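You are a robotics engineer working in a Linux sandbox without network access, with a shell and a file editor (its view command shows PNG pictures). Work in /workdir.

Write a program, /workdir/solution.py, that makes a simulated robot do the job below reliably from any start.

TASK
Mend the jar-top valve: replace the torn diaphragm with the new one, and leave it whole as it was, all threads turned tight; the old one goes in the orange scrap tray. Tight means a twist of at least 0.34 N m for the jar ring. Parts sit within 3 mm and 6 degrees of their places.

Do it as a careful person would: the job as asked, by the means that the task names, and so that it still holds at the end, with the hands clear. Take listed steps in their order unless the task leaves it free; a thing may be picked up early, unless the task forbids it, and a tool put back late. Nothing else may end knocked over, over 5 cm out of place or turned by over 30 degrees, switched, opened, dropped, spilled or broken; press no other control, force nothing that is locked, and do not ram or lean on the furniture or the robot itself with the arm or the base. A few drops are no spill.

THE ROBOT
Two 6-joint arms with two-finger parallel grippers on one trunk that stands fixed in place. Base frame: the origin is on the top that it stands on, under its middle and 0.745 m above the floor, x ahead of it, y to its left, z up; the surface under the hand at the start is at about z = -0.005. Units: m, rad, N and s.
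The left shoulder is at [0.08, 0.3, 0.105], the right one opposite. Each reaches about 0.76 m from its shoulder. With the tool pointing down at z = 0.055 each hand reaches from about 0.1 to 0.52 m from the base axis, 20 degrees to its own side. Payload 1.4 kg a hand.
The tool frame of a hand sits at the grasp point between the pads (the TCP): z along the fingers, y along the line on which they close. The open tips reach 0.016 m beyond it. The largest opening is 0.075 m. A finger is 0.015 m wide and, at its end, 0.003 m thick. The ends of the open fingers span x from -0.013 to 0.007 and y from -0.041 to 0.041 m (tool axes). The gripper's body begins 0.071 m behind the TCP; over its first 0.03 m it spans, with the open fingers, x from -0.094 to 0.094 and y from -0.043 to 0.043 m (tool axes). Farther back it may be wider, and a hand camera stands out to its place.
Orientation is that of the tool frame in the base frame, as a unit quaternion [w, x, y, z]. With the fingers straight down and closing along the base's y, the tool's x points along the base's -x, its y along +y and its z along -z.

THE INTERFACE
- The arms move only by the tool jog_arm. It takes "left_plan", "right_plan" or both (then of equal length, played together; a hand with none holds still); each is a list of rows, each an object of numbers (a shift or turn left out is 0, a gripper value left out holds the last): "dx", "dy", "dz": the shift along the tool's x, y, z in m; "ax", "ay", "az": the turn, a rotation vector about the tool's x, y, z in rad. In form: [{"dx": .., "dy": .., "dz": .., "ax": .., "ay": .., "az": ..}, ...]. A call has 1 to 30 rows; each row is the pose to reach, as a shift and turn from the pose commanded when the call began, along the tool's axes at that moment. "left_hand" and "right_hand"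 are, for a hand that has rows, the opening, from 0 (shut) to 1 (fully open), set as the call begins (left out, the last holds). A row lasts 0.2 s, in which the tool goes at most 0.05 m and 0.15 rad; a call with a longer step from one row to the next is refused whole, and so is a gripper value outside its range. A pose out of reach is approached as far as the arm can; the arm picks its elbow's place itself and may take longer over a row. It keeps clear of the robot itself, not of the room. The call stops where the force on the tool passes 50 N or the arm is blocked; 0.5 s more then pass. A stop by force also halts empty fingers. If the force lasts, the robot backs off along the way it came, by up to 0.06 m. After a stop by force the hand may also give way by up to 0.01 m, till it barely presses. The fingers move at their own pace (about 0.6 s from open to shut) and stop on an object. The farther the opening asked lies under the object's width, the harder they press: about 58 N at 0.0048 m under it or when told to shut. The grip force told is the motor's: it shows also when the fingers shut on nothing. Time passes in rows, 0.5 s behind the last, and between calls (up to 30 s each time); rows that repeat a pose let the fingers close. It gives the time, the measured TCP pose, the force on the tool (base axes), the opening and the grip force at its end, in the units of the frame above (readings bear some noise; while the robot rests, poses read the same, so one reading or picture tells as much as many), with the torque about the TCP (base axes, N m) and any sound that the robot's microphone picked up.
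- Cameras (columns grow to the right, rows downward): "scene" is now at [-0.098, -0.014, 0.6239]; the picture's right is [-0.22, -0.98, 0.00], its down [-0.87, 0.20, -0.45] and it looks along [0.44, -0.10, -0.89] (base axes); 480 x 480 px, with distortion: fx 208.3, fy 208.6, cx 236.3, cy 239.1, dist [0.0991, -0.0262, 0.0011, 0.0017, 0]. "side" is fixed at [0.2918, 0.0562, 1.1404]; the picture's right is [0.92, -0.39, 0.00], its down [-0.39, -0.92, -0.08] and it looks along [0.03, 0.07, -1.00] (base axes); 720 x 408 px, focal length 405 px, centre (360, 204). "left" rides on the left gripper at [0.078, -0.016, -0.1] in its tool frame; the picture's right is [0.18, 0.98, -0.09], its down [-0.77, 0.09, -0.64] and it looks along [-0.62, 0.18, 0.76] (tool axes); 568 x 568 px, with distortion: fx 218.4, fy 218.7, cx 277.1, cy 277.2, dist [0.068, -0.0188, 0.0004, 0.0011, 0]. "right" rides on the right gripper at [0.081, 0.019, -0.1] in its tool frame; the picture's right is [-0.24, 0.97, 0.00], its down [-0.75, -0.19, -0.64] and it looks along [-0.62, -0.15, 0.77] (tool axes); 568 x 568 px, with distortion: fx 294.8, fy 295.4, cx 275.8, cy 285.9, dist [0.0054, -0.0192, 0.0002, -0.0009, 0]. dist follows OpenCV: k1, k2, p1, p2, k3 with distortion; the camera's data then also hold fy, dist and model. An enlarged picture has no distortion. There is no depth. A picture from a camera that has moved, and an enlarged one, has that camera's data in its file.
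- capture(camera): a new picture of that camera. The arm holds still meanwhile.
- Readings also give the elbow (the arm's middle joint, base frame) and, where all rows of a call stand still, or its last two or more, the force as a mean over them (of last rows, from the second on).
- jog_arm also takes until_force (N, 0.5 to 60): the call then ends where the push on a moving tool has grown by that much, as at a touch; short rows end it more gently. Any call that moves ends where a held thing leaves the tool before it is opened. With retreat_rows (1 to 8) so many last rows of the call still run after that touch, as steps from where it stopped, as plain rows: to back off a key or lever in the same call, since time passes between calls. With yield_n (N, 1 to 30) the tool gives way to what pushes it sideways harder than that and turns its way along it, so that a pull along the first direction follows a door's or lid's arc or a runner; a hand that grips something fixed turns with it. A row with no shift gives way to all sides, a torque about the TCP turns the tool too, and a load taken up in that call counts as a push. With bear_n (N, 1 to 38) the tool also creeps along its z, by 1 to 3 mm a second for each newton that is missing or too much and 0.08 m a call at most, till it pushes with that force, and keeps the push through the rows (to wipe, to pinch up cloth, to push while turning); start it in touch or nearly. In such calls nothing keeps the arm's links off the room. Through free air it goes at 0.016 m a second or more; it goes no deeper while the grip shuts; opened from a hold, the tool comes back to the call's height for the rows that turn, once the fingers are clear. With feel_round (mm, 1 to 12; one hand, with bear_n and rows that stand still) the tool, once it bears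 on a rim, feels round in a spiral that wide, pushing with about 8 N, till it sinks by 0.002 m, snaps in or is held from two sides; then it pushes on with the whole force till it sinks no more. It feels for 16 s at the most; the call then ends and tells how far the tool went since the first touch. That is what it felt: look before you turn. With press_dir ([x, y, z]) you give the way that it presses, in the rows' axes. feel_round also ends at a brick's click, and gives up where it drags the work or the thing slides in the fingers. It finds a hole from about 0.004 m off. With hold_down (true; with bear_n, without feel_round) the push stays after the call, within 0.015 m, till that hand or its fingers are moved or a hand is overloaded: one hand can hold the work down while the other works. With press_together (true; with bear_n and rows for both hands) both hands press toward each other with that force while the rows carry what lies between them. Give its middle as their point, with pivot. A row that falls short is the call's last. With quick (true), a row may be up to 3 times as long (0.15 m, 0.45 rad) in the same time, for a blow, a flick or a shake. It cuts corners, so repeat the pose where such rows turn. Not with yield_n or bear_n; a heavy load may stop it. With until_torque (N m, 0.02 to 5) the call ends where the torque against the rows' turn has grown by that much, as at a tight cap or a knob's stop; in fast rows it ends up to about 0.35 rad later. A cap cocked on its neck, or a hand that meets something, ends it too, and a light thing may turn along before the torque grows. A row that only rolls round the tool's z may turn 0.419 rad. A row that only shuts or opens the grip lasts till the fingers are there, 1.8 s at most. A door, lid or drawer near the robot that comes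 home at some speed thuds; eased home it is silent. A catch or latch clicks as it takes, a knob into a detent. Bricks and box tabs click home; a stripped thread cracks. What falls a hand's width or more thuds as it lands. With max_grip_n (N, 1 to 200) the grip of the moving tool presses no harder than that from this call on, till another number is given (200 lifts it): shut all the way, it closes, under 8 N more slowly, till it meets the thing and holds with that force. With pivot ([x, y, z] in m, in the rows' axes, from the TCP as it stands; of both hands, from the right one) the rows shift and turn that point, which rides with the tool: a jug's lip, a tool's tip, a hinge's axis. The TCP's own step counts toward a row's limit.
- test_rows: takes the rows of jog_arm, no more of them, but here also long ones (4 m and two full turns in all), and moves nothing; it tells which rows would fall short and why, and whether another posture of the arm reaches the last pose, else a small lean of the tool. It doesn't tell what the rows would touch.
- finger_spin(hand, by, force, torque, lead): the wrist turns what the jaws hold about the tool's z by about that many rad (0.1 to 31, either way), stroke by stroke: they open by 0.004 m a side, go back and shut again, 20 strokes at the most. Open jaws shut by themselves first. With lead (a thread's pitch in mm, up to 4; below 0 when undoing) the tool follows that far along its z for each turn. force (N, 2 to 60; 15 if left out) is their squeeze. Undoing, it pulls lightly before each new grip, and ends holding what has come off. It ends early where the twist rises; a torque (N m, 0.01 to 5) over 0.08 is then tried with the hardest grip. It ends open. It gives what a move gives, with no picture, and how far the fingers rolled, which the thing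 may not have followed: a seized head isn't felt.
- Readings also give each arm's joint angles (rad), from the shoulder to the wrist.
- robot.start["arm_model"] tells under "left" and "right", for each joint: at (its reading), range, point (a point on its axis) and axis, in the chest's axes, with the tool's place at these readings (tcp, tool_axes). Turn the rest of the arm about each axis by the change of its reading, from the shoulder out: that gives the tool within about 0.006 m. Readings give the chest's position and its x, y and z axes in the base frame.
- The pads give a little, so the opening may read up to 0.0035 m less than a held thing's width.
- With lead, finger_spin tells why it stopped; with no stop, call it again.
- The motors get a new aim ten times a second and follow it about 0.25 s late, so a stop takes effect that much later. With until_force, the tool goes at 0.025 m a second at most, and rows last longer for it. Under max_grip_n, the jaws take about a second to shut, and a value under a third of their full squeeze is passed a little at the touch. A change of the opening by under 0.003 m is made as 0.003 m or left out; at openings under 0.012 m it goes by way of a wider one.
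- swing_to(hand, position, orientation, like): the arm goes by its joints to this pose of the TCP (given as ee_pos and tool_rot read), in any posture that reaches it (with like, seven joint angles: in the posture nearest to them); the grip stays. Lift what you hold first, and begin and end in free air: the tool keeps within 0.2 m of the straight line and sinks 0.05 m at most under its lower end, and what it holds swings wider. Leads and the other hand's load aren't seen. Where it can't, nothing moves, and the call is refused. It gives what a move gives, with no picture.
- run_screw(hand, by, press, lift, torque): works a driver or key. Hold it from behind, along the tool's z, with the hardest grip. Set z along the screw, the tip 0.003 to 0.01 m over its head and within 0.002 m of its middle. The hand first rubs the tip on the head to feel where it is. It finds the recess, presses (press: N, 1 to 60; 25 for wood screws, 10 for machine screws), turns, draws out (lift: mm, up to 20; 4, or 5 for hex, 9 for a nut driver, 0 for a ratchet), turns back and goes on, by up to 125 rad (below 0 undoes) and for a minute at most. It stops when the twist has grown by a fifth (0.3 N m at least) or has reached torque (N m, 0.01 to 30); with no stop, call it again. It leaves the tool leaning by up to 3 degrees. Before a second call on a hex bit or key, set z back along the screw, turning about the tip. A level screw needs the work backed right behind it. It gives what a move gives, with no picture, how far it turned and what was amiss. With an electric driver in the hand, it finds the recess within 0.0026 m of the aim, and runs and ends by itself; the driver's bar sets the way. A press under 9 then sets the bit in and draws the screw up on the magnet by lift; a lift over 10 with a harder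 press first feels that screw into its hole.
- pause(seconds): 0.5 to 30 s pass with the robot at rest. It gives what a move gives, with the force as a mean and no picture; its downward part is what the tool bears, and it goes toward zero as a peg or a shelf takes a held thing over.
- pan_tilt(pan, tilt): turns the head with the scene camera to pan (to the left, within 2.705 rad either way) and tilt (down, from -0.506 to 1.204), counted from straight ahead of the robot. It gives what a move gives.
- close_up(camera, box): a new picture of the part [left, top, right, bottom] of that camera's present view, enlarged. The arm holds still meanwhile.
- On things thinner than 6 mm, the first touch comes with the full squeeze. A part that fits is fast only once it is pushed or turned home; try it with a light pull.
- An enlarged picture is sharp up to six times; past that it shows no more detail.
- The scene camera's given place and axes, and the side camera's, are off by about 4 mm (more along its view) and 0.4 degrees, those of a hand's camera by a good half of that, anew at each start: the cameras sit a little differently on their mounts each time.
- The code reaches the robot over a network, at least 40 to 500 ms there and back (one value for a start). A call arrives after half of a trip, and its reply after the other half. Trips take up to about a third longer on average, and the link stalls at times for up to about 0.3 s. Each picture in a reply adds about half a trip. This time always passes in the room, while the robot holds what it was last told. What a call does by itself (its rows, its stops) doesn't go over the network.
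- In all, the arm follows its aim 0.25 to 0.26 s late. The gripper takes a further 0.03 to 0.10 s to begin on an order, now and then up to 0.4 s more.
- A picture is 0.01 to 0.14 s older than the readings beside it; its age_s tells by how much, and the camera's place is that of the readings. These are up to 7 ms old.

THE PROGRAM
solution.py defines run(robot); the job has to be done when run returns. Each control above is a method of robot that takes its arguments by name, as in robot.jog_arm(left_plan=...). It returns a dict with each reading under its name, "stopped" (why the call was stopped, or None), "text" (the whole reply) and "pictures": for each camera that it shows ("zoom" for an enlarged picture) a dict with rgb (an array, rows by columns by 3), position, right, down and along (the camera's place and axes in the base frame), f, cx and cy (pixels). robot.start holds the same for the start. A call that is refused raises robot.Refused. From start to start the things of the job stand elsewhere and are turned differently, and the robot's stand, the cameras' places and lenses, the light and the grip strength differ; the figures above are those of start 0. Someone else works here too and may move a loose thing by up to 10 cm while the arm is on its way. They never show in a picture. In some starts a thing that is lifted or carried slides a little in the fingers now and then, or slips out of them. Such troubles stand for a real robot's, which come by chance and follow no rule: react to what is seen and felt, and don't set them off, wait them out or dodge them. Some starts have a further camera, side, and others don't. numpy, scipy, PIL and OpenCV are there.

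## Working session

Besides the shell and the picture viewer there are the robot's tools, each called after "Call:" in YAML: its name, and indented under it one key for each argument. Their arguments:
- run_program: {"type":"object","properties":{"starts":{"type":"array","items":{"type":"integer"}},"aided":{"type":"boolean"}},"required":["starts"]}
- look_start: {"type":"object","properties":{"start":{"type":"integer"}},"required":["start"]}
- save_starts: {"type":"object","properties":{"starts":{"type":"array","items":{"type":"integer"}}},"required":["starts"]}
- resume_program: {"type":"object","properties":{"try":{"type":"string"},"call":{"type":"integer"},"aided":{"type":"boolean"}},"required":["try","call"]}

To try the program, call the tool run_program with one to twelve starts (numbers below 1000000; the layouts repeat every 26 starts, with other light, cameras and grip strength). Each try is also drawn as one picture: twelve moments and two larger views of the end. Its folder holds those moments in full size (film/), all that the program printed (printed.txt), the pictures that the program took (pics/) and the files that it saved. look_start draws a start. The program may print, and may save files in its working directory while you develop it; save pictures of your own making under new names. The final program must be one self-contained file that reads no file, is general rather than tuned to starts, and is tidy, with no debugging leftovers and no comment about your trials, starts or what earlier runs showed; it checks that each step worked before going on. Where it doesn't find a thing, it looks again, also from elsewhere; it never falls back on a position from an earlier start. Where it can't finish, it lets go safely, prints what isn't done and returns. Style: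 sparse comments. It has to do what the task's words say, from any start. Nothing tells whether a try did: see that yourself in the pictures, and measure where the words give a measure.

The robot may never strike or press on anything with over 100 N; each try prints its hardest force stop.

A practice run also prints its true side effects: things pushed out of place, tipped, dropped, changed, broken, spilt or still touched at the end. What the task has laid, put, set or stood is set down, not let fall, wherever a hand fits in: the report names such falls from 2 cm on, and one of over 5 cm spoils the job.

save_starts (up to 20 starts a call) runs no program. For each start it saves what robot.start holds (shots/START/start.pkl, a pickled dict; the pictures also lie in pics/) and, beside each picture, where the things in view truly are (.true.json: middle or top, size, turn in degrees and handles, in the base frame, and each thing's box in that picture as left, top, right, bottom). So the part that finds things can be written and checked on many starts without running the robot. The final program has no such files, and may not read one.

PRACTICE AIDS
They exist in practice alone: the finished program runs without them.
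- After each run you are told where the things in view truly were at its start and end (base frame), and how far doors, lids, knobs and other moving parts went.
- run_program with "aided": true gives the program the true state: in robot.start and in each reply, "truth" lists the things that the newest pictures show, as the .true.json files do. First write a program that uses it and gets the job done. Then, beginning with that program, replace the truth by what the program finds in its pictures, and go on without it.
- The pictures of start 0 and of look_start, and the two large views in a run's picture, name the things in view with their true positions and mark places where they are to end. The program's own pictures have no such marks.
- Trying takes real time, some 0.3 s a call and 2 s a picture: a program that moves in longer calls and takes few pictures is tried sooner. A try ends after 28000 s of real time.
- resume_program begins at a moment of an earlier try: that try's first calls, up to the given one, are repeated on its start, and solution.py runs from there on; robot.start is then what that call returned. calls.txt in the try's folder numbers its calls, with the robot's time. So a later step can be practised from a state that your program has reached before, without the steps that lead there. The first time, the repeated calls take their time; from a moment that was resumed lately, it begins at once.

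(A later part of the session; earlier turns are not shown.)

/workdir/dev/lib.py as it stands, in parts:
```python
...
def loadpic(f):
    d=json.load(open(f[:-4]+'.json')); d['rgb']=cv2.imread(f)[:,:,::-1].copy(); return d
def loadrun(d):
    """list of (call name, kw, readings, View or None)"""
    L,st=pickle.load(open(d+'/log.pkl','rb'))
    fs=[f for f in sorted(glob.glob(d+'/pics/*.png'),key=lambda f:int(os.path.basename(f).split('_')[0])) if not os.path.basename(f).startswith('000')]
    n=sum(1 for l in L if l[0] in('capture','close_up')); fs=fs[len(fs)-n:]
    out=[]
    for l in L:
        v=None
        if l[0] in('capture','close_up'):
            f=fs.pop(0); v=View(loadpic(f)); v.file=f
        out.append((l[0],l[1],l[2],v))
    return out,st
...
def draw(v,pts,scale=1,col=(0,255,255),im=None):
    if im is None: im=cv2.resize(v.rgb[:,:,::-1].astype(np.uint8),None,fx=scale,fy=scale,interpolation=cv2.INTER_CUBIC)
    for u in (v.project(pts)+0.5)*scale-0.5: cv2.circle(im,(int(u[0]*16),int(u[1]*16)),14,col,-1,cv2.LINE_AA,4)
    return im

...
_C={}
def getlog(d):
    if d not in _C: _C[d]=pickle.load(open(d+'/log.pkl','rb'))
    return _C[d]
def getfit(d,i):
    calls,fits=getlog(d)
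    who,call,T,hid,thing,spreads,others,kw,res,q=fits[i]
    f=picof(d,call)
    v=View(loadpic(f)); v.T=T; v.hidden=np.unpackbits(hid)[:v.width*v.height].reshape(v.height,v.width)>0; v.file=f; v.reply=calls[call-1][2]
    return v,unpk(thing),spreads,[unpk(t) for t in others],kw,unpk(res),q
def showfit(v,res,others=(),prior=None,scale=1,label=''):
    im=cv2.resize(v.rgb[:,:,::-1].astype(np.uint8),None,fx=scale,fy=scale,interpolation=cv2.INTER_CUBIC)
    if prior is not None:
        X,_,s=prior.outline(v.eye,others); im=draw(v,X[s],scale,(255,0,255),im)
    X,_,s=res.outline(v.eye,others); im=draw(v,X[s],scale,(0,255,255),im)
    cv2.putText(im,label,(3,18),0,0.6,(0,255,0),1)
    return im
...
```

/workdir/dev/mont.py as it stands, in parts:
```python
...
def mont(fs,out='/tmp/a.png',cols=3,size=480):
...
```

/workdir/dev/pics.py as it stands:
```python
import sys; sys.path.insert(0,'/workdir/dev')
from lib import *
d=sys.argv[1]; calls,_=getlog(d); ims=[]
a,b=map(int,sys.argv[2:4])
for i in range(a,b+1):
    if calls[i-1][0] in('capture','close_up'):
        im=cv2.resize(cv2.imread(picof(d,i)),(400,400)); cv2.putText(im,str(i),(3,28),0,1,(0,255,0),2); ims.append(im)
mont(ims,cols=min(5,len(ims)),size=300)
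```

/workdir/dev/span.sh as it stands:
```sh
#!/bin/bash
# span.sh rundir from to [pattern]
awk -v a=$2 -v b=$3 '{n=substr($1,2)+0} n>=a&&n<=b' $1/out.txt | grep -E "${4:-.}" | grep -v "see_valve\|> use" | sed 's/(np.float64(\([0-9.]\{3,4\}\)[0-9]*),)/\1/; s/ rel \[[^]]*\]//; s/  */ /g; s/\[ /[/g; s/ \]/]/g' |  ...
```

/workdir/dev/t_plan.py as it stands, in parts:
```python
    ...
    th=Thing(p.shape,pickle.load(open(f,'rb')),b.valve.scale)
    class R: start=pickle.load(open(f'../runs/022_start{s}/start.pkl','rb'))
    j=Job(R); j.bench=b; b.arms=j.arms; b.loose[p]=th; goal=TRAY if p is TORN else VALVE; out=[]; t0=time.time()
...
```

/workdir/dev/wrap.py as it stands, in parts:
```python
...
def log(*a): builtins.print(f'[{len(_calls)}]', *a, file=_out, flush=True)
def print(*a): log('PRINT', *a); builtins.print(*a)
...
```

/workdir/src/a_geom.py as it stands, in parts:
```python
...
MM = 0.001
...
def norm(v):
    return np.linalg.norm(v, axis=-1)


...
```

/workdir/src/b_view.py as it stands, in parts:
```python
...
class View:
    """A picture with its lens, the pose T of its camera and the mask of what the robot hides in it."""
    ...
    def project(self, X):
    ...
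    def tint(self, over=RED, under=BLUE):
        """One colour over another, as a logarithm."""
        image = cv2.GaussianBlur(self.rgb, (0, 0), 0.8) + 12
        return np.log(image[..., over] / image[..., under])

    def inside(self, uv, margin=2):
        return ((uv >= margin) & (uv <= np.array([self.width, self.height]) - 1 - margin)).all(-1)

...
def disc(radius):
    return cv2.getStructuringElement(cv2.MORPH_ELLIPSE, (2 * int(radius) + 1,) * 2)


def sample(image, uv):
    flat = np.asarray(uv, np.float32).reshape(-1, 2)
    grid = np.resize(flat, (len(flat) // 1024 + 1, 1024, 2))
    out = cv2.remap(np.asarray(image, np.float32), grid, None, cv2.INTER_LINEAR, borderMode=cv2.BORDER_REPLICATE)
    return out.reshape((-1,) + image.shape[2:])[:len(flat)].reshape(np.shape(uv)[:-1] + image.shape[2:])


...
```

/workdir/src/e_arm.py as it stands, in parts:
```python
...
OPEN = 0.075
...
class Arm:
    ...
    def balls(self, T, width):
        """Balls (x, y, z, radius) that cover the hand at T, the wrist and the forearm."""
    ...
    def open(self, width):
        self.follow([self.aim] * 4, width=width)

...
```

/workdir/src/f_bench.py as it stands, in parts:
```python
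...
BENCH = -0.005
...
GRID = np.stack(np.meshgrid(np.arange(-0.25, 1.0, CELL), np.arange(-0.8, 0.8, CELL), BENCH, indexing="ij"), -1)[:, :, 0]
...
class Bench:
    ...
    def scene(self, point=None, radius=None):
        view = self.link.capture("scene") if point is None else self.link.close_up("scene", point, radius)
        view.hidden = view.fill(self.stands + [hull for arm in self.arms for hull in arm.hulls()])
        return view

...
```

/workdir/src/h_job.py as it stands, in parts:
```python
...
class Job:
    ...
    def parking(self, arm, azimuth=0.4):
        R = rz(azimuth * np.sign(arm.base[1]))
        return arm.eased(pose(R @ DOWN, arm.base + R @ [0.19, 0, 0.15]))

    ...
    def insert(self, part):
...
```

```bash
cd /workdir && dev/span.sh runs/024_start23 232 272 | cut -c1-150 | grep -v "fit.*dt [1-9]"; dev/span.sh runs/024_start4 836 844 | cut -c1-150; cd dev; python3 pics.py ../runs/024_start23 236 266
```

```text
[232] < follow l at [272.2 281.3 67.3] h 22 lean 1 err [-0.9 -0.3 1.8] [-0.1 -0.2 -0.3] F [0.3 0.4 1.8] Mz -0.02 w 17.3 
[233] < follow l at [272.2 281.4 67.2] h 22 lean 1 err [-0.9 -0.2 1.7] [-0.1 -0.2 -0.2] F [0.9 0. 0.5] Mz -0.01 w 30.3 
[234] < follow l at [272.5 281.3 94.] h 22 lean 1 err [-0.6 -0.3 -1.5] [-0.2 0.1 -0.3] F [0.4 0.8 -3.1] Mz -0.01 w 30.3 
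[236] fit#140 see_part spring q=0.66 d [0.3 -0.5 0.] dt 0.4 low [0.4 0.3 56.1] lean 0.3 ERR [0.2 0.6 0.4] tilt 0
[236] > bring bonnet into the valve
[236] < plan left h 11 lean 0 [178. 156. -5.] 1.79 
[236] > pick bonnet into the valve
[236] < plan left h 11 lean 0 [178. 156. -5.] 1.79 
[237] < follow l at [130.8 201.5 70.6] h 11 lean 0 err [0.9 -0.8 3.4] [-0.1 -0. 0.2] F [0. -0.6 0.3] Mz 0.06 w 42.3 
[238] fit#142 see_part bonnet q=0.53 d [-0.5 -1. 2.2] dt 0.7 low [55.1 -131.3 24.9] lean 102.8 ERR [-1. -2.9 1.3] tilt 103
[238] fit#143 see_part bonnet q=0.53 d [-0.5 -1.1 2.3] dt 0.9 low [55.1 -131.3 24.9] lean 102.6 ERR [-1.1 -2.9 1.3] tilt 103
[239] < follow l at [129.2 200.4 63.7] h 11 lean 0 err [-0.2 -0.7 4.2] [-0.1 -0.1 0.] F [1.4 -0.5 1.] Mz 0.01 w 42.3 
[240] < follow l at [129.2 201. 61.1] h 11 lean 0 err [-0.2 -0.2 1.6] [-0.1 -0.1 0.] F [1.3 0.8 2.5] Mz -0.02 w 42.3 
[241] < follow l at [128.7 201.7 20.] h 11 lean 0 err [-0.8 0.6 0.9] [-0.1 -0.1 -0.1] F [2.1 -0.9 1.5] Mz -0.04 w 42.3 
[242] fit#144 see_part bonnet q=0.45 d [-1.5 0.6 0.5] dt 0.3 low [54.3 -132.7 25.4] lean 102.5 ERR [-2.5 -2.2 1.8] tilt 103
[242] fit#145 see_part bonnet q=0.45 d [-1.5 0.6 0.5] dt 0.3 low [54.3 -132.7 25.4] lean 102.5 ERR [-2.5 -2.2 1.8] tilt 103
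[243] < follow l at [127.9 202.3 20.4] h 11 lean 0 err [-0.1 0.5 0.7] [-0.1 -0.2 0.] F [1.6 -0.1 -0.2] Mz -0.02 w 42.3 
[244] < follow l at [126.6 202.4 20.4] h 11 lean 0 err [-1.3 0.6 0.7] [0.2 -0.1 -0.1] F [0.5 0.7 0.4] Mz 0.02 w 29.4 
[244] TROUBLE in pick the fingers do not hold the bonnet
[244] > recover bonnet
[245] < follow l at [126.6 202.4 20.4] h 11 lean 0 err [-1.3 0.6 0.7] [0.2 -0.1 -0.1] F [0.1 -0.5 1.] Mz 0.03 w 42.4 
[246] < follow l at [127.5 203. 59.1] h 11 lean 0 err [-0.4 1.2 -0.6] [0.3 0.1 -0.2] F [-1. 0. -1.8] Mz -0.02 w 42.4 
[246] > find bonnet
[248] < identify bonnet [139.9 202.6 12.7] lean 102 q=0.51 (2.5s)
[248] < plan left h 9 lean 0 [178. 156. -5.] 1.79 
[248] > pick bonnet into the valve
[248] < plan left h 9 lean 0 [178. 156. -5.] 1.79 
[249] < follow l at [129.6 202.1 70.6] h 10 lean 0 err [0.2 1.2 1.3] [0.3 0.1 0.3] F [-0.7 -0.7 1.9] Mz 0.11 w 42.4 
[250] fit#164 see_part bonnet q=0.53 d [0.9 -0.3 -0.3] dt 0.1 low [57.4 -130.5 24.7] lean 102.6 ERR [-1.1 -2.8 1.2] tilt 103
[250] fit#165 see_part bonnet q=0.53 d [0.9 -0.3 -0.3] dt 0.2 low [57.4 -130.4 24.7] lean 102.6 ERR [-1.1 -2.8 1.2] tilt 103
[251] < follow l at [130.1 201.4 60.5] h 9 lean 0 err [-0.2 0.8 1.5] [0.2 -0. 0.2] F [0.2 -0.2 0.2] Mz 0.07 w 42.4 
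[252] < follow l at [130.3 200.7 20.4] h 9 lean 0 err [-0. 0.2 1.4] [0.2 -0. -0.] F [-0.1 0.5 1.3] Mz -0.01 w 42.4 
[253] fit#166 see_part bonnet q=0.44 d [-1.5 0.8 0.7] dt 0.2 low [56.4 -131.9 25.5] lean 102.5 ERR [-2.6 -2.1 1.9] tilt 103
[253] fit#167 see_part bonnet q=0.44 d [-1.5 0.8 0.7] dt 0.2 low [56.4 -131.9 25.5] lean 102.5 ERR [-2.6 -2.1 1.9] tilt 103
[254] < follow l at [129.3 201.1 20.5] h 9 lean 0 err [0.5 -0.2 0.7] [0.2 0.1 -0.] F [0.8 1. 1.1] Mz -0.01 w 42.4 
[255] < follow l at [128.4 200.4 22.7] h 9 lean 0 err [-0.4 -0.9 2.9] [-0.4 -0.1 -0.] F [-0.7 0. 2.5] Mz 0.0 w 27.3 
[255] TROUBLE in pick the fingers do not hold the bonnet
[255] > recover bonnet
[256] < follow l at [128.7 200.3 21.7] h 9 lean 0 err [-0.1 -1.1 1.9] [-0.3 -0.1 -0.1] F [0. 0. 1.2] Mz 0.01 w 42.1 
[257] < follow l at [127.2 201.7 59.] h 9 lean 0 err [-1.6 0.3 -0.8] [-0.1 0.3 -0.] F [0.3 -0.8 -0.1] Mz -0.03 w 42.1 
[257] > find bonnet
[259] < identify bonnet [141.8 201.4 12.7] lean 103 q=0.53 (2.5s)
[261] < follow l at [237.1 374.1 147.5] h 23 lean 0 err [2. 0.1 -2.5] [-0. 0.1 -0.] F [-0.7 -0.2 -0.8] Mz -0.01 w 42.1 
[264] < identify bonnet [144.8 203.9 10.5] lean 103 q=0.52 (2.2s)
[265] < identify bonnet [144.6 203.7 11.2] lean 103 q=0.52 (2.1s)
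[266] < follow l at [274.7 281.9 145.6] h -5 lean 0 err [0.9 -0.2 -3.2] [0.2 -0.2 0.2] F [-1.7 0.8 -1.2] Mz -0.02 w 75.0 
[268] < identify bonnet [270.3 280.4 71.7] lean 17 q=0.24 (9.3s)
[269] < identify bonnet [144.6 204.1 8.7] lean 104 q=0.36 (9.2s)
[270] < follow l at [164.6 460.4 149.5] h 57 lean 0 err [1.9 0.5 -0.5] [0.3 -0.1 -0.4] F [1.2 -0.2 -0.8] Mz 0.0 w 75.0 
[271] !! jog_arm stopped in row 13 (right hand): the arm was blocked (forearm on something outside); the commanded pose is now the measured one None 
[271] < follow r at [229.1 -388.1 124.6] h -29 lean 6 err [0. 0. 0.] [0. 0. 0.] F [-0.2 4.4 0.] Mz 0.01 w 75.0 
[271] TROUBLE in find stopped in row 13 (right hand): the arm was blocked (forearm on something outside); the commanded pose is now the measured one
[271] PRINT Stopped: stopped in row 13 (right hand): the arm was blocked (forearm on something outside); the commanded pose is now the measured one. N
[272] < follow l at [236.3 374.7 147.2] h 23 lean 0 err [1.2 0.7 -2.8] [0.1 -0.2 -0.] F [-1.8 0.5 -0.6] Mz -0.01 w 75.0 
[272] END time 467.4 cpu 77
[836] < identify spring [211.9 288.9 9.4] lean 77 q=0.33 (11.8s)
[837] < identify spring [222.8 -92.3 9.7] lean 53 q=0.28 (14.4s)
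[838] < identify spring [224.8 318.1 6.9] lean 80 q=0.37 (9.7s)
[839] < identify spring [186. 147.8 11.3] lean 62 q=0.25 (10.6s)
[841] < follow l at [169.6 458. 144.4] h 57 lean 1 err [7. -1.7 -5.6] [1.1 -0.2 0.1] F [2. -0.2 0.] Mz 0.06 w 74.9 
[842] !! jog_arm stopped in row 18 (right hand): the arm was blocked; the commanded pose is now the measured one None 
[842] < follow r at [167.8 -457. 152.] h -56 lean 1 err [0. 0. 0.] [0. 0. 0.] F [0.1 2.8 -1.9] Mz -0.08 w 26.9 
[842] TROUBLE in find stopped in row 18 (right hand): the arm was blocked; the commanded pose is now the measured one
[842] PRINT Stopped: stopped in row 18 (right hand): the arm was blocked; the commanded pose is now the measured one. Not done: spring into the valve;
[843] < follow l at [240. 373.3 141.6] h 23 lean 1 err [5.1 -0.5 -8.4] [0.8 0.1 0.1] F [-1.2 0.6 -1.5] Mz -0.04 w 74.9 
[844] < follow r at [234.6 -374.7 151.] h -23 lean 0 err [-0.3 -0.5 1.] [0.2 0.1 -0.1] F [-0.3 0.6 -0.1] Mz 0.0 w 26.9 
[844] END time 1912.8 cpu 643
```

View /workdir/runs/024_start23/film.png

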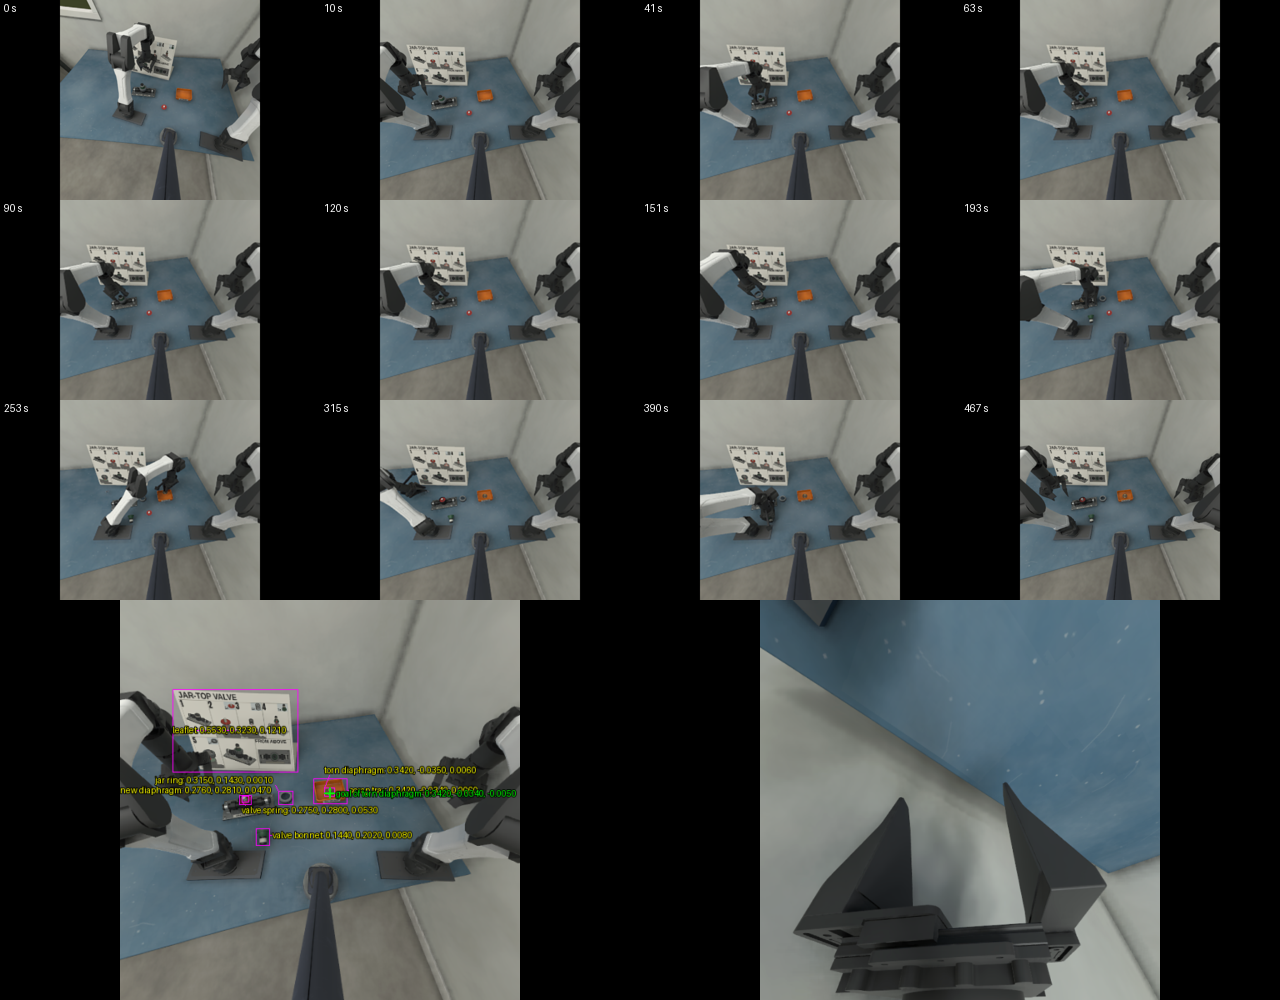

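```bash
cd /workdir/dev && cat > t_wall.py <<'E'
from lib import *
import lib
seen={}
for d in sorted(glob.glob('../runs/0*_start*')):
    if os.path.exists(d+'/start.pkl') and os.path.exists(d+'/log.pkl'): seen[int(d.split('start')[-1])%26]=d
print(sorted(seen))
class R: pass
ims=[]
for k,d in sorted(seen.items()):
    lib._C.clear(); calls,_=getlog(d); i=[c[0] for c in calls].index('capture')
    r=R(); r.start=pickle.load(open(d+'/start.pkl','rb')); job=Job(r); job.link.now.update(calls[i][2])
    f=sorted(f for f in glob.glob(d+'/pics/*scene.png') if not os.path.basename(f).startswith('000'))[0]
    view=View(loadpic(f)); uv=view.project(GRID); w=sample(view.tint(),uv); level=np.percentile(w[norm(GRID-[0.2,0,0])<0.2],35)
    blue=view.inside(uv)&(w<level+0.16)
    blue=ndimage.binary_opening(blue,disc(4))
    X=GRID[blue][:,:2]; H=ConvexHull(np.vstack([X,X-[0.5,0]])); F=H.equations
    out=[]
    for arm in job.arms:
        for az in (0,0.4,0.55,1.0):
            b=arm.balls(job.parking(arm,az),OPEN); out.append((-(b[:,:2]@F[:,:2].T+F[:,2]).max(1)-b[:,3]).min()/MM)
    print(k,d[8:],np.round(out))
    im=view.rgb[:,:,::-1].astype(np.uint8).copy(); P=H.points[H.vertices]; P=np.vstack([np.linspace(a,b,30) for a,b in zip(P,np.roll(P,-1,0))])
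    im=draw(view,np.c_[P,np.full(len(P),BENCH)],im=im); cv2.putText(im,str(k),(3,40),0,1.4,(0,255,0),2); ims.append(im[:340])
mont(ims,cols=6,size=260)
E
python3 t_wall.py; cat mont.py
```

```text
[0, 1, 2, 3, 4, 5, 6, 7, 8, 9, 10, 11, 12, 13, 14, 15, 16, 17, 18, 19, 20, 21, 22, 23, 24]
0 024_start0 [431. 331. 299. 216. 263. 179. 146.  64.]
1 024_start1 [401. 325. 294. 213. 255. 155. 123.  40.]
2 020_start2 [387. 331. 299. 216. 187.  90.  59. -20.]
3 024_start3 [332. 331. 299. 216. 161.  68.  39. -36.]
4 024_start4 [428. 331. 299. 216. 174.  75.  42. -40.]
5 020_start5 [362. 331. 299. 216. 188. 115.  84.   2.]
6 020_start6 [339. 331. 299. 216. 231. 139. 110.  39.]
7 020_start7 [338. 307. 275. 192. 225. 132. 103.  30.]
8 020_start8 [431. 331. 299. 216. 146.  51.  19. -65.]
9 024_start9 [417. 331. 299. 216. 191.  91.  59. -25.]
10 020_start10 [ 363.  331.  299.  216.   62.  -36.  -68. -149.]
11 020_start11 [ 335.  331.  299.  216.  102.    3.  -29. -112.]
12 023_start12 [390. 331. 299. 216. 211. 119.  87.   4.]
13 023_start13 [371. 271. 239. 156. 208. 108.  77.  -5.]
14 024_start14 [373. 331. 299. 216. 183.  87.  58. -20.]
15 023_start15 [275. 274. 284. 216. 116.  24.  -4. -76.]
16 023_start16 [376. 307. 275. 192. 232. 133. 101.  19.]
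17 023_start17 [378. 307. 275. 192. 242. 143. 111.  28.]
18 024_start18 [312. 303. 270. 188. 257. 159. 127.  46.]
19 023_start19 [369. 331. 299. 216. 150.  60.  31. -38.]
20 024_start20 [ 335.  326.  299.  216.   26.  -73. -105. -188.]
21 023_start21 [379. 279. 247. 164. 290. 191. 159.  75.]
22 023_start22 [369. 331. 299. 216. 128.  30.  -0. -80.]
23 024_start23 [ 372.  331.  299.  216.   46.  -44.  -73. -143.]
24 024_start24 [389. 331. 299. 216. 188.  94.  65. -11.]
import sys,cv2,numpy as np,os
def mont(fs,out='/tmp/a.png',cols=3,size=480):
    ims=[]
    if os.path.exists(out): os.remove(out)
    for f in fs:
        im=cv2.imread(f) if isinstance(f,str) else f
        s=size/max(im.shape[:2]); im=cv2.resize(im,None,fx=s,fy=s,interpolation=cv2.INTER_AREA if s<1 else cv2.INTER_CUBIC)
        c=np.zeros((size,size,3),np.uint8); c[:im.shape[0],:im.shape[1]]=im[:size,:size]
        if isinstance(f,str): cv2.putText(c,os.path.basename(f)[:-4],(3,16),0,0.5,(0,255,255),1)
        ims.append(c)
    while len(ims)%cols: ims.append(np.zeros_like(ims[0]))
    cv2.imwrite(out,np.vstack([np.hstack(ims[i:i+cols]) for i in range(0,len(ims),cols)]))
if __name__=='__main__':
    mont(sys.argv[3:],cols=int(sys.argv[1]),size=int(sys.argv[2]))
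```

View /tmp/a.png

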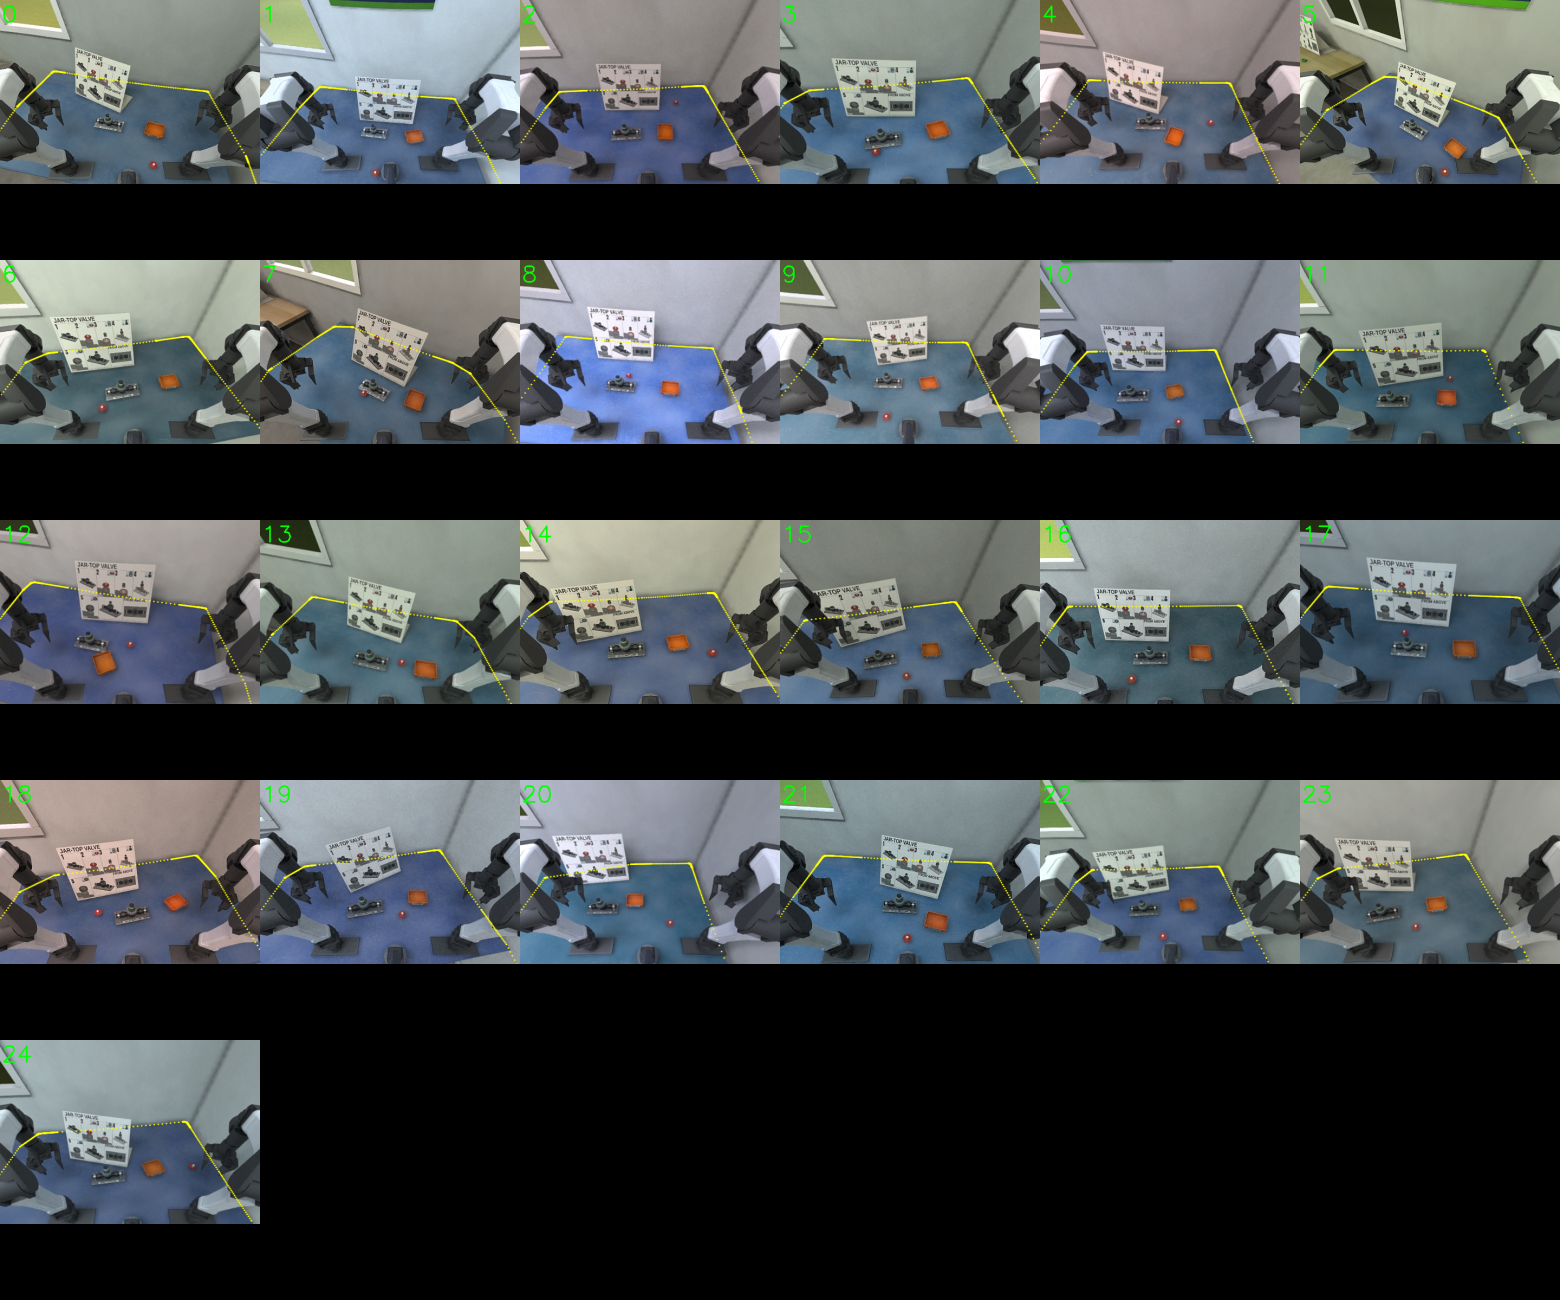

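```bash
cd /workdir && grep -h "^\[[234]\] < follow r" runs/024_start20/out.txt runs/020_start10/out.txt | cut -c1-140; for s in 0 24; do grep -B2 "TROUBLE in .* spring is not" runs/024_start$s/out.txt | grep fit | sed 's/ rel \[[^]]*\]//; s/low \[[^]]*\]//; s/  */ /g' | cut -c1-130; done
```

```text
[2] < follow r at [ 247.4 -359.7  153.7] h -19 lean 5 err [12.3 14.4  3.7] [ 3.4 -3.1  4.1] F [6.9 6.  4.1] Mz 0.74 w 74.4 
[2] < follow r at [ 237.  -373.6  153.8] h -23 lean 0 err [1.9 0.3 3.8] [-0.2  0.1  0.1] F [ 1.4  1.5 -0.1] Mz -0.04 w 74.9 
[106] fit#67 see_part spring q=0.30 d [-4.4 4.5 -0.2] dt 1.1 lean 1.0 ERR [ 13.8 -52.5 45.1] tilt 90
[106] fit#68 see_part spring q=0.22 d [ 4.3 -1.5 0. ] dt 19.0 lean 18.8 ERR [ 22.5 -58.5 45.4] tilt 90
[249] fit#513 see_part spring q=0.19 d [-3.9 14.6 0.1] dt 0.3 lean 45.2 ERR [ 29.5 -103.5 -4. ] tilt 90
[249] fit#514 see_part spring q=0.28 d [-2.7 -8.9 -0.1] dt 18.0 lean 40.1 ERR [ 30.8 -127. -4.2] tilt 90
[303] fit#1724 see_load spring q=0.20 d [ 0.2 -0.1 1. ] dt 1.3 lean 85.3 ERR [0.6 0.2 1.8] tilt 91
[303] fit#1725 see_load spring q=0.33 d [ 0.2 -0.1 -2. ] dt 19.1 lean 74.3 ERR [ 0.6 0.1 -1.2] tilt 91
[306] fit#1726 see_load spring q=0.21 d [0.2 0.1 0.8] dt 1.4 lean 89.2 ERR [0.1 0.2 1.5] tilt 87
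[306] fit#1727 see_load spring q=0.32 d [-0.2 0. -3.1] dt 20.9 lean 77.0 ERR [-0.3 0.2 -2.3] tilt 87
[322] fit#1801 see_part spring q=0.25 d [ 0.2 -1.4 0.1] dt 0.4 lean 87.1 ERR [-4. -1.2 2.3] tilt 90
[322] fit#1802 see_part spring q=0.31 d [-1.8 -0.5 -0.1] dt 14.8 lean 75.0 ERR [-6. -0.3 2.1] tilt 90
[344] fit#1828 see_part spring q=0.13 d [ 2.1 11.4 0. ] dt 0.6 lean 0.6 ERR [ 6.6 -15.9 6.8] tilt 90
[344] fit#1829 see_part spring q=0.08 d [ 1.1 -5.6 -0. ] dt 9.6 lean 9.6 ERR [ 5.7 -32.9 6.8] tilt 90
[387] fit#2285 see_part spring q=0.25 d [-2.3 3.9 -0.3] dt 0.8 lean 79.3 ERR [-5.1 15.6 5.3] tilt 90
[387] fit#2286 see_part spring q=0.30 d [-1.8 4.6 -0.5] dt 7.0 lean 73.2 ERR [-4.6 16.3 5.1] tilt 90
[414] fit#2736 see_part spring q=0.31 d [ 1.7 0.6 -0.3] dt 1.2 lean 89.1 ERR [3.7 2.3 5.2] tilt 90
[414] fit#2737 see_part spring q=0.34 d [2.6 0.3 0. ] dt 6.7 lean 94.6 ERR [4.6 2. 5.5] tilt 90
[466] fit#4476 see_part spring q=0.24 d [-4.4 16.9 0. ] dt 1.0 lean 79.7 ERR [ -40.9 -136.8 6.6] tilt 90
[466] fit#4477 see_part spring q=0.20 d [-6. 4.7 -0.1] dt 32.7 lean 96.1 ERR [ -42.5 -149. 6.5] tilt 90
[302] fit#1702 see_part spring q=0.26 d [ 0.6 1.2 -0. ] dt 1.2 lean 88.4 ERR [1.4 1. 1.8] tilt 90
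[302] fit#1703 see_part spring q=0.30 d [ 0.9 2.3 -0.1] dt 12.7 lean 78.2 ERR [1.7 2.1 1.8] tilt 90
[377] fit#3805 see_part spring q=0.11 d [-3. 6.9 0.2] dt 0.6 lean 0.6 ERR [-15.4 2.4 0.4] tilt 0
[377] fit#3806 see_part spring q=0.19 d [ 7.3 3.9 -0.1] dt 28.3 lean 28.3 ERR [-5.1 -0.6 0.1] tilt 0
```

```bash
cd /workdir/dev && cat > /tmp/v.py <<'E'
import sys; sys.path.insert(0,'/workdir/dev')
from lib import *
ims=[]
for d,i in [(0,1724),(0,1801),(0,2736),(0,1828),(24,1702),(24,3805)]:
    v,t,sp,o,kw,res,q=getfit(f'/workdir/runs/024_start{d}',i); ims.append(showfit(v,res,o,t,label=f'#{i} q={q:.2f}'))
mont(ims,cols=3,size=460)
E
python3 /tmp/v.py
```

```text
(no output)
```

View /tmp/a.png

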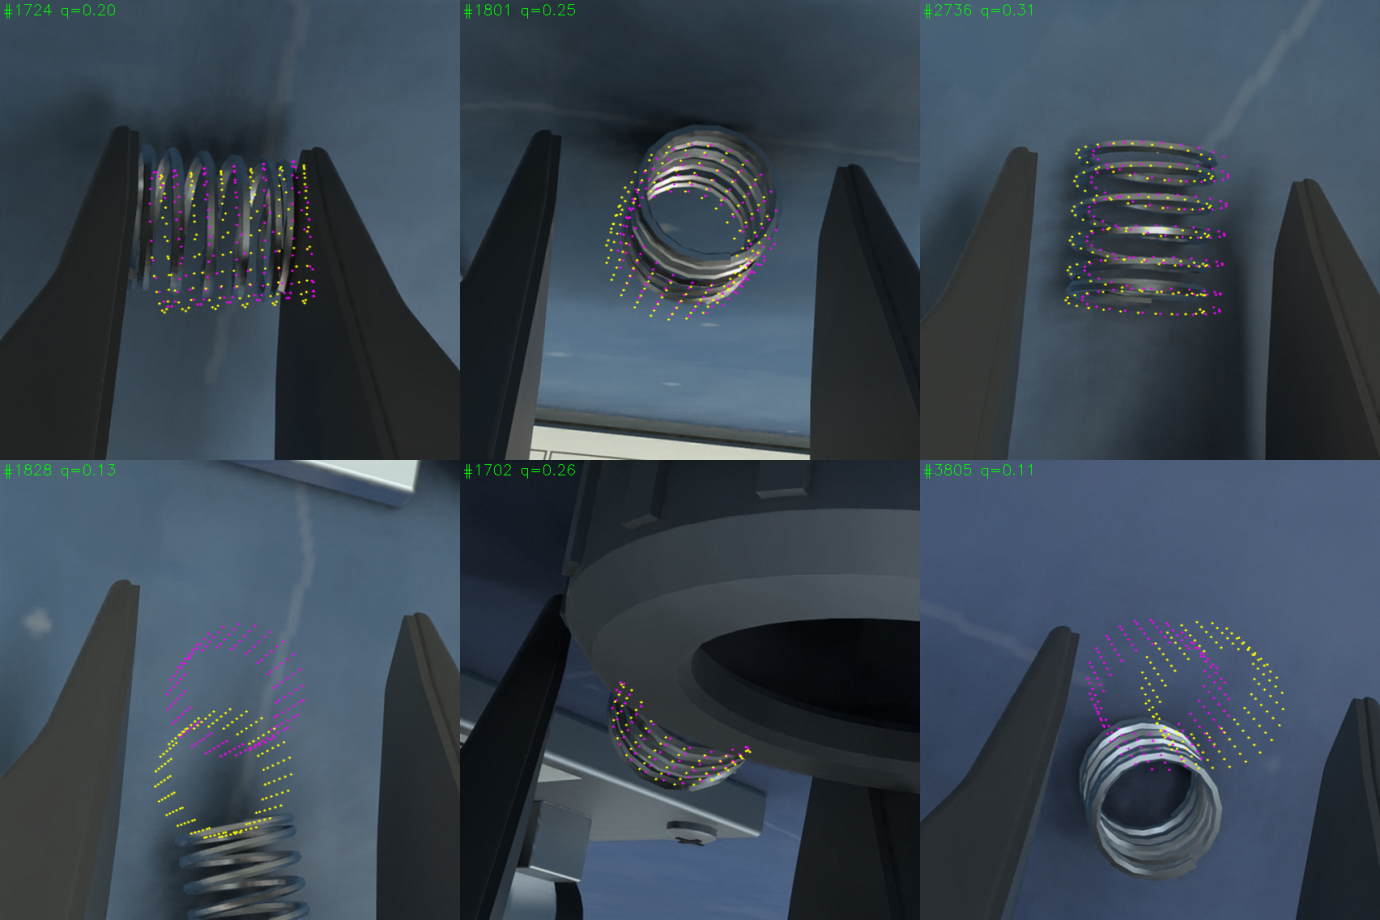

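```bash
cd /workdir && grep -c "" src/*.py && grep -n "edges\b" src/f_bench.py src/g_plan.py src/h_job.py; dev/span.sh runs/024_start0 326 388 | grep -v "fit.*identify" | cut -c1-140 | head -70
```

```text
src/a_geom.py:104
src/b_view.py:136
src/c_shapes.py:198
src/d_locate.py:107
src/e_arm.py:269
src/f_bench.py:259
src/g_plan.py:91
src/h_job.py:604
[326] < identify spring [364.8 257. 3.7] lean 90 q=0.57 (3.6s)
[326] < plan left h -15 lean 34 [370. 260. -5.] 0.20 (1.1s)
[326] > pick spring into the valve
[326] < plan left h -15 lean 34 [370. 260. -5.] 0.20 (1.1s)
[327] < follow l at [361.2 258.5 42.6] h -15 lean 35 err [3.1 -0.3 0.8] [-0.1 -0.2 0.1] F [0.3 -0.1 0.5] Mz 0.0 w 32.0 
[328] fit#1820 see_part spring q=0.56 d [-0.1 0.1 -0.2] dt 0.7 low [-137.7 -13. 8.5] lean 89.1 ERR [0.3 0.7 -0.7] tilt 90
[328] fit#1821 see_part spring q=0.55 d [-0.2 0.1 -0.2] dt 1.9 low [-137.8 -13.2 8.3] lean 87.8 ERR [0.2 0.7 -0.7] tilt 90
[329] < follow l at [360.9 258.8 33.1] h -15 lean 35 err [2.9 -0.1 1.5] [-0. -0.2 0.1] F [-2. 0.1 1.7] Mz -0.04 w 32.0 
[330] < follow l at [357.4 259.3 30.1] h -15 lean 34 err [-0.6 0.4 -1.5] [0. 0.3 0.2] F [1.5 0.9 -0.4] Mz -0.01 w 32.0 
[331] < follow l at [357.7 259.5 14.4] h -15 lean 35 err [-0.3 0.5 0.8] [-0.1 -0.3 0.2] F [0.7 0.4 3.6] Mz 0.06 w 32.0 
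[332] fit#1822 see_part spring q=0.48 d [-0.3 0.3 -0.4] dt 1.2 low [-138. -13.4 7.9] lean 88.0 ERR [0. 1. -1.1] tilt 90
[332] fit#1823 see_part spring q=0.47 d [-0.7 0.3 -0.3] dt 2.0 low [-138. -13.8 7.9] lean 87.4 ERR [-0.3 1. -1.] tilt 90
[333] < follow l at [357.5 259.1 14.1] h -15 lean 35 err [-0.2 -0.1 0.8] [-0.1 -0.3 0.2] F [0. 0.7 -0.2] Mz 0.02 w 32.0 
[334] < follow l at [356.5 259.1 12.5] h -15 lean 34 err [-1.1 -0.1 -0.8] [0. 0. 0.1] F [0. 1.3 1.] Mz -0.03 w 17.5 
[335] fit#1824 see_load spring q=0.27 d [0.4 0.6 -0.2] dt 0.6 low [-138.2 -13.1 7.7] lean 87.7 ERR [0.3 1.1 -1.3] tilt 90
[335] fit#1825 see_load spring q=0.37 d [-0.2 1.1 -0.3] dt 6.9 low [-137.5 -14. 7.7] lean 88.6 ERR [-0.3 1.7 -1.3] tilt 90
[336] < follow l at [356.2 258.3 26.5] h -15 lean 34 err [-1.5 -0.9 -2.8] [0.1 0.2 -0.] F [-0.8 1.1 -3.1] Mz -0.04 w 17.5 
[336] > set_down spring [370. 260. -5.] 
[337] < follow l at [371.8 267.7 28.8] h 84 lean 42 err [-1.1 0.3 -0.8] [0.2 -0.3 -0.2] F [1.5 0.4 1.3] Mz 0.02 w 17.5 
[338] fit#1826 see_load spring q=0.27 d [0.2 0. -0.4] dt 0.8 low [-144.6 -19.4 15.2] lean 11.4 ERR [1.7 -0. 0.7] tilt 166
[338] fit#1827 see_load spring q=0.48 d [0.2 -0.4 -3.9] dt 8.3 low [-144.5 -20.7 11.7] lean 16.5 ERR [1.7 -0.5 -2.8] tilt 166
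[339] < follow l at [371.4 269.1 25.7] h 84 lean 46 err [-0.9 0.4 -0.3] [0.5 0. -0.1] F [2.5 0.4 -1.2] Mz -0.07 w 17.5 
[340] < follow l at [371.2 269. 25.5] h 84 lean 46 err [-1.1 0.3 10.5] [0.1 -0.2 -0.1] F [-1.4 -0.6 6.] Mz 0.12 w 17.3 
[341] < follow l at [371.2 268.8 25.8] h 84 lean 46 err [-1.1 0.1 6.8] [0.1 -0.2 -0.1] F [-0.8 -0.5 5.3] Mz 0.08 w 17.5 
[342] < follow l at [369.3 268.3 26.7] h 84 lean 46 err [-2.9 -0.4 7.7] [-0.1 0.5 -0.] F [-0.7 0.1 4.5] Mz 0.27 w 30.3 
[343] < follow l at [371.3 269.1 45.5] h 84 lean 46 err [-1. 0.4 -3.5] [-0.1 0.3 -0.1] F [0.4 -0.7 -0.8] Mz -0.02 w 30.4 
[344] fit#1828 see_part spring q=0.13 d [2.1 11.4 0.] dt 0.6 low [-154.7 -19.9 6.6] lean 0.6 ERR [6.6 -15.9 6.8] tilt 90
[344] fit#1829 see_part spring q=0.08 d [1.1 -5.6 -0.] dt 9.6 low [-136.3 -18.5 6.7] lean 9.6 ERR [5.7 -32.9 6.8] tilt 90
[344] TROUBLE in set_down the spring is not where it was
[344] > recover spring
[345] < follow l at [371.3 269. 45.4] h 84 lean 46 err [-1. 0.3 -3.6] [-0.1 0.3 -0.1] F [-0.1 -0.2 -1.1] Mz 0.06 w 30.4 
[346] < follow l at [371.6 268.8 85.2] h 84 lean 46 err [-0.7 0.1 -3.8] [-0.1 0.3 -0.1] F [-0.9 1.3 -1.5] Mz -0.02 w 30.4 
[346] > find spring
[348] < identify spring [366. 286.8 10.] lean 88 q=0.41 (14.2s)
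[349] < identify spring [304.3 501.1 8.4] lean 37 q=0.21 (14.3s)
[350] < follow l at [238. 373.8 152.8] h 23 lean 0 err [3. 0. 2.8] [-0.5 0. 0.3] F [0.4 0.4 0.1] Mz 0.05 w 30.4 
[351] < follow r at [238.6 -374.3 150.7] h -23 lean 0 err [3.6 -0.1 0.7] [0.1 -0. -0.1] F [-0.3 0.3 -0.6] Mz 0.03 w 25.7 
[354] < identify spring [336.6 -231.4 6.] lean 76 q=0.20 (12.6s)
[355] < identify spring [360.8 285. 10.1] lean 90 q=0.36 (12.9s)
[356] < identify spring [361.4 285.3 10.1] lean 70 q=0.37 (13.4s)
[358] < follow l at [358.7 126.9 149.] h -30 lean 0 err [1.3 1.5 -0.2] [-0.1 0. 0.3] F [-1.3 1.5 -0.9] Mz 0.02 w 75.0 
[360] < identify spring [357.5 131.8 60.8] lean 50 q=0.29 (13.0s)
[361] < identify spring [363.3 283.7 9.9] lean 88 q=0.48 (3.4s)
[361] < plan left h 99 lean 43 [334. 288. -5.] 0.0 (1.9s)
[361] > pick spring into the valve
[361] < plan left h 99 lean 43 [334. 288. -5.] 0.0 (1.8s)
[362] < follow l at [362.1 291.8 47.] h 99 lean 43 err [0. 0.2 -0.4] [0.2 -0.1 -0.2] F [-0.1 -0.2 0.9] Mz -0.03 w 30.1 
[363] fit#2273 see_part spring q=0.44 d [3.1 5.3 0.] dt 0.4 low [-162.4 -25.1 15.2] lean 88.0 ERR [2. 1.6 5.8] tilt 90
[363] fit#2274 see_part spring q=0.50 d [3.7 4.7 0.] dt 14.4 low [-162.4 -23.8 17.6] lean 102.2 ERR [2.6 1. 5.8] tilt 90
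[363] < plan left h 103 lean 43 [366. 304. -5.] 0.20 (1.9s)
[364] < follow l at [364.9 297. 48.6] h 103 lean 43 err [-0.3 0.8 -0.4] [0. -0.1 -0.] F [-0.8 -1.6 2.3] Mz 0.02 w 30.1 
[365] fit#2275 see_part spring q=0.47 d [0.1 0.1 0.] dt 0.2 low [-162.6 -23.7 17.7] lean 102.5 ERR [2.7 1.2 5.8] tilt 90
[365] fit#2276 see_part spring q=0.47 d [0.1 0.2 -0.] dt 0.6 low [-162.6 -23.7 17.7] lean 102.8 ERR [2.7 1.2 5.8] tilt 90
[366] < follow l at [365.2 296.6 39.5] h 103 lean 43 err [-0.1 0.3 0.5] [0. -0.2 -0.2] F [-0.1 0.4 0.7] Mz -0.02 w 30.1 
[367] < follow l at [364.8 296.9 20.1] h 103 lean 43 err [-0.6 0.5 2.3] [0. -0.1 -0.] F [0.1 -0.5 4.6] Mz -0.13 w 29.9 
[368] < follow l at [365.2 296.4 19.9] h 103 lean 43 err [-0.2 -0. 2.1] [0. -0.1 -0.] F [0.1 -0.1 4.] Mz -0.03 w 30.1 
[369] fit#2277 see_part spring q=0.34 d [0.7 0.3 0.1] dt 0.0 low [-163. -23.1 17.7] lean 102.4 ERR [3.4 1.5 5.8] tilt 90
[369] fit#2278 see_part spring q=0.36 d [1.3 -1.1 0.3] dt 9.3 low [-161.3 -22.6 16.5] lean 93.9 ERR [4. 0.1 6.] tilt 90
[370] < follow l at [365.1 297. 19.7] h 103 lean 43 err [-1. 0.3 1.9] [0. -0.1 0.1] F [-1.4 0. 5.4] Mz -0.06 w 30.1 
[371] < follow l at [365.9 297. 19.4] h 103 lean 43 err [-0.2 0.3 1.6] [0.1 0.2 0.3] F [-1.9 1.4 4.1] Mz -0.06 w 30.1 
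[372] !! jog_arm stopped in row 4 (left hand): the held thing left the tool; the commanded pose is now the measured one None 
[372] < follow l at [367.6 290.1 28.5] h 104 lean 47 err [0. 0. 0.] [0. 0. 0.] F [-0.4 0.4 -0.4] Mz 0.05 w 0.0 
[372] TROUBLE in pick stopped in row 4 (left hand): the held thing left the tool; the commanded pose is now the measured one
[372] > recover spring
[373] < follow l at [368.2 291.1 26.6] h 103 lean 46 err [0.6 1.1 -1.9] [0.7 -0.2 -0.2] F [-0.5 0.5 -0.1] Mz -0.01 w 29.9 
[374] < follow l at [368.2 290. 65.1] h 103 lean 46 err [0.6 -0.1 -3.4] [0.7 0.1 -0.4] F [-0.7 -0.2 -1.4] Mz -0.01 w 29.9 
[374] < plan left h -77 lean 34 [370. 260. -5.] 0.38 (1.8s)
[374] > pick spring into the valve
[374] < plan left h -77 lean 34 [370. 260. -5.] 0.38 (1.7s)
[376] < follow l at [367. 296.9 48.5] h -77 lean 33 err [0.7 1.3 -1.5] [1.4 -0.1 -0.2] F [0.4 -1.2 1.1] Mz 0.03 w 29.9 
```

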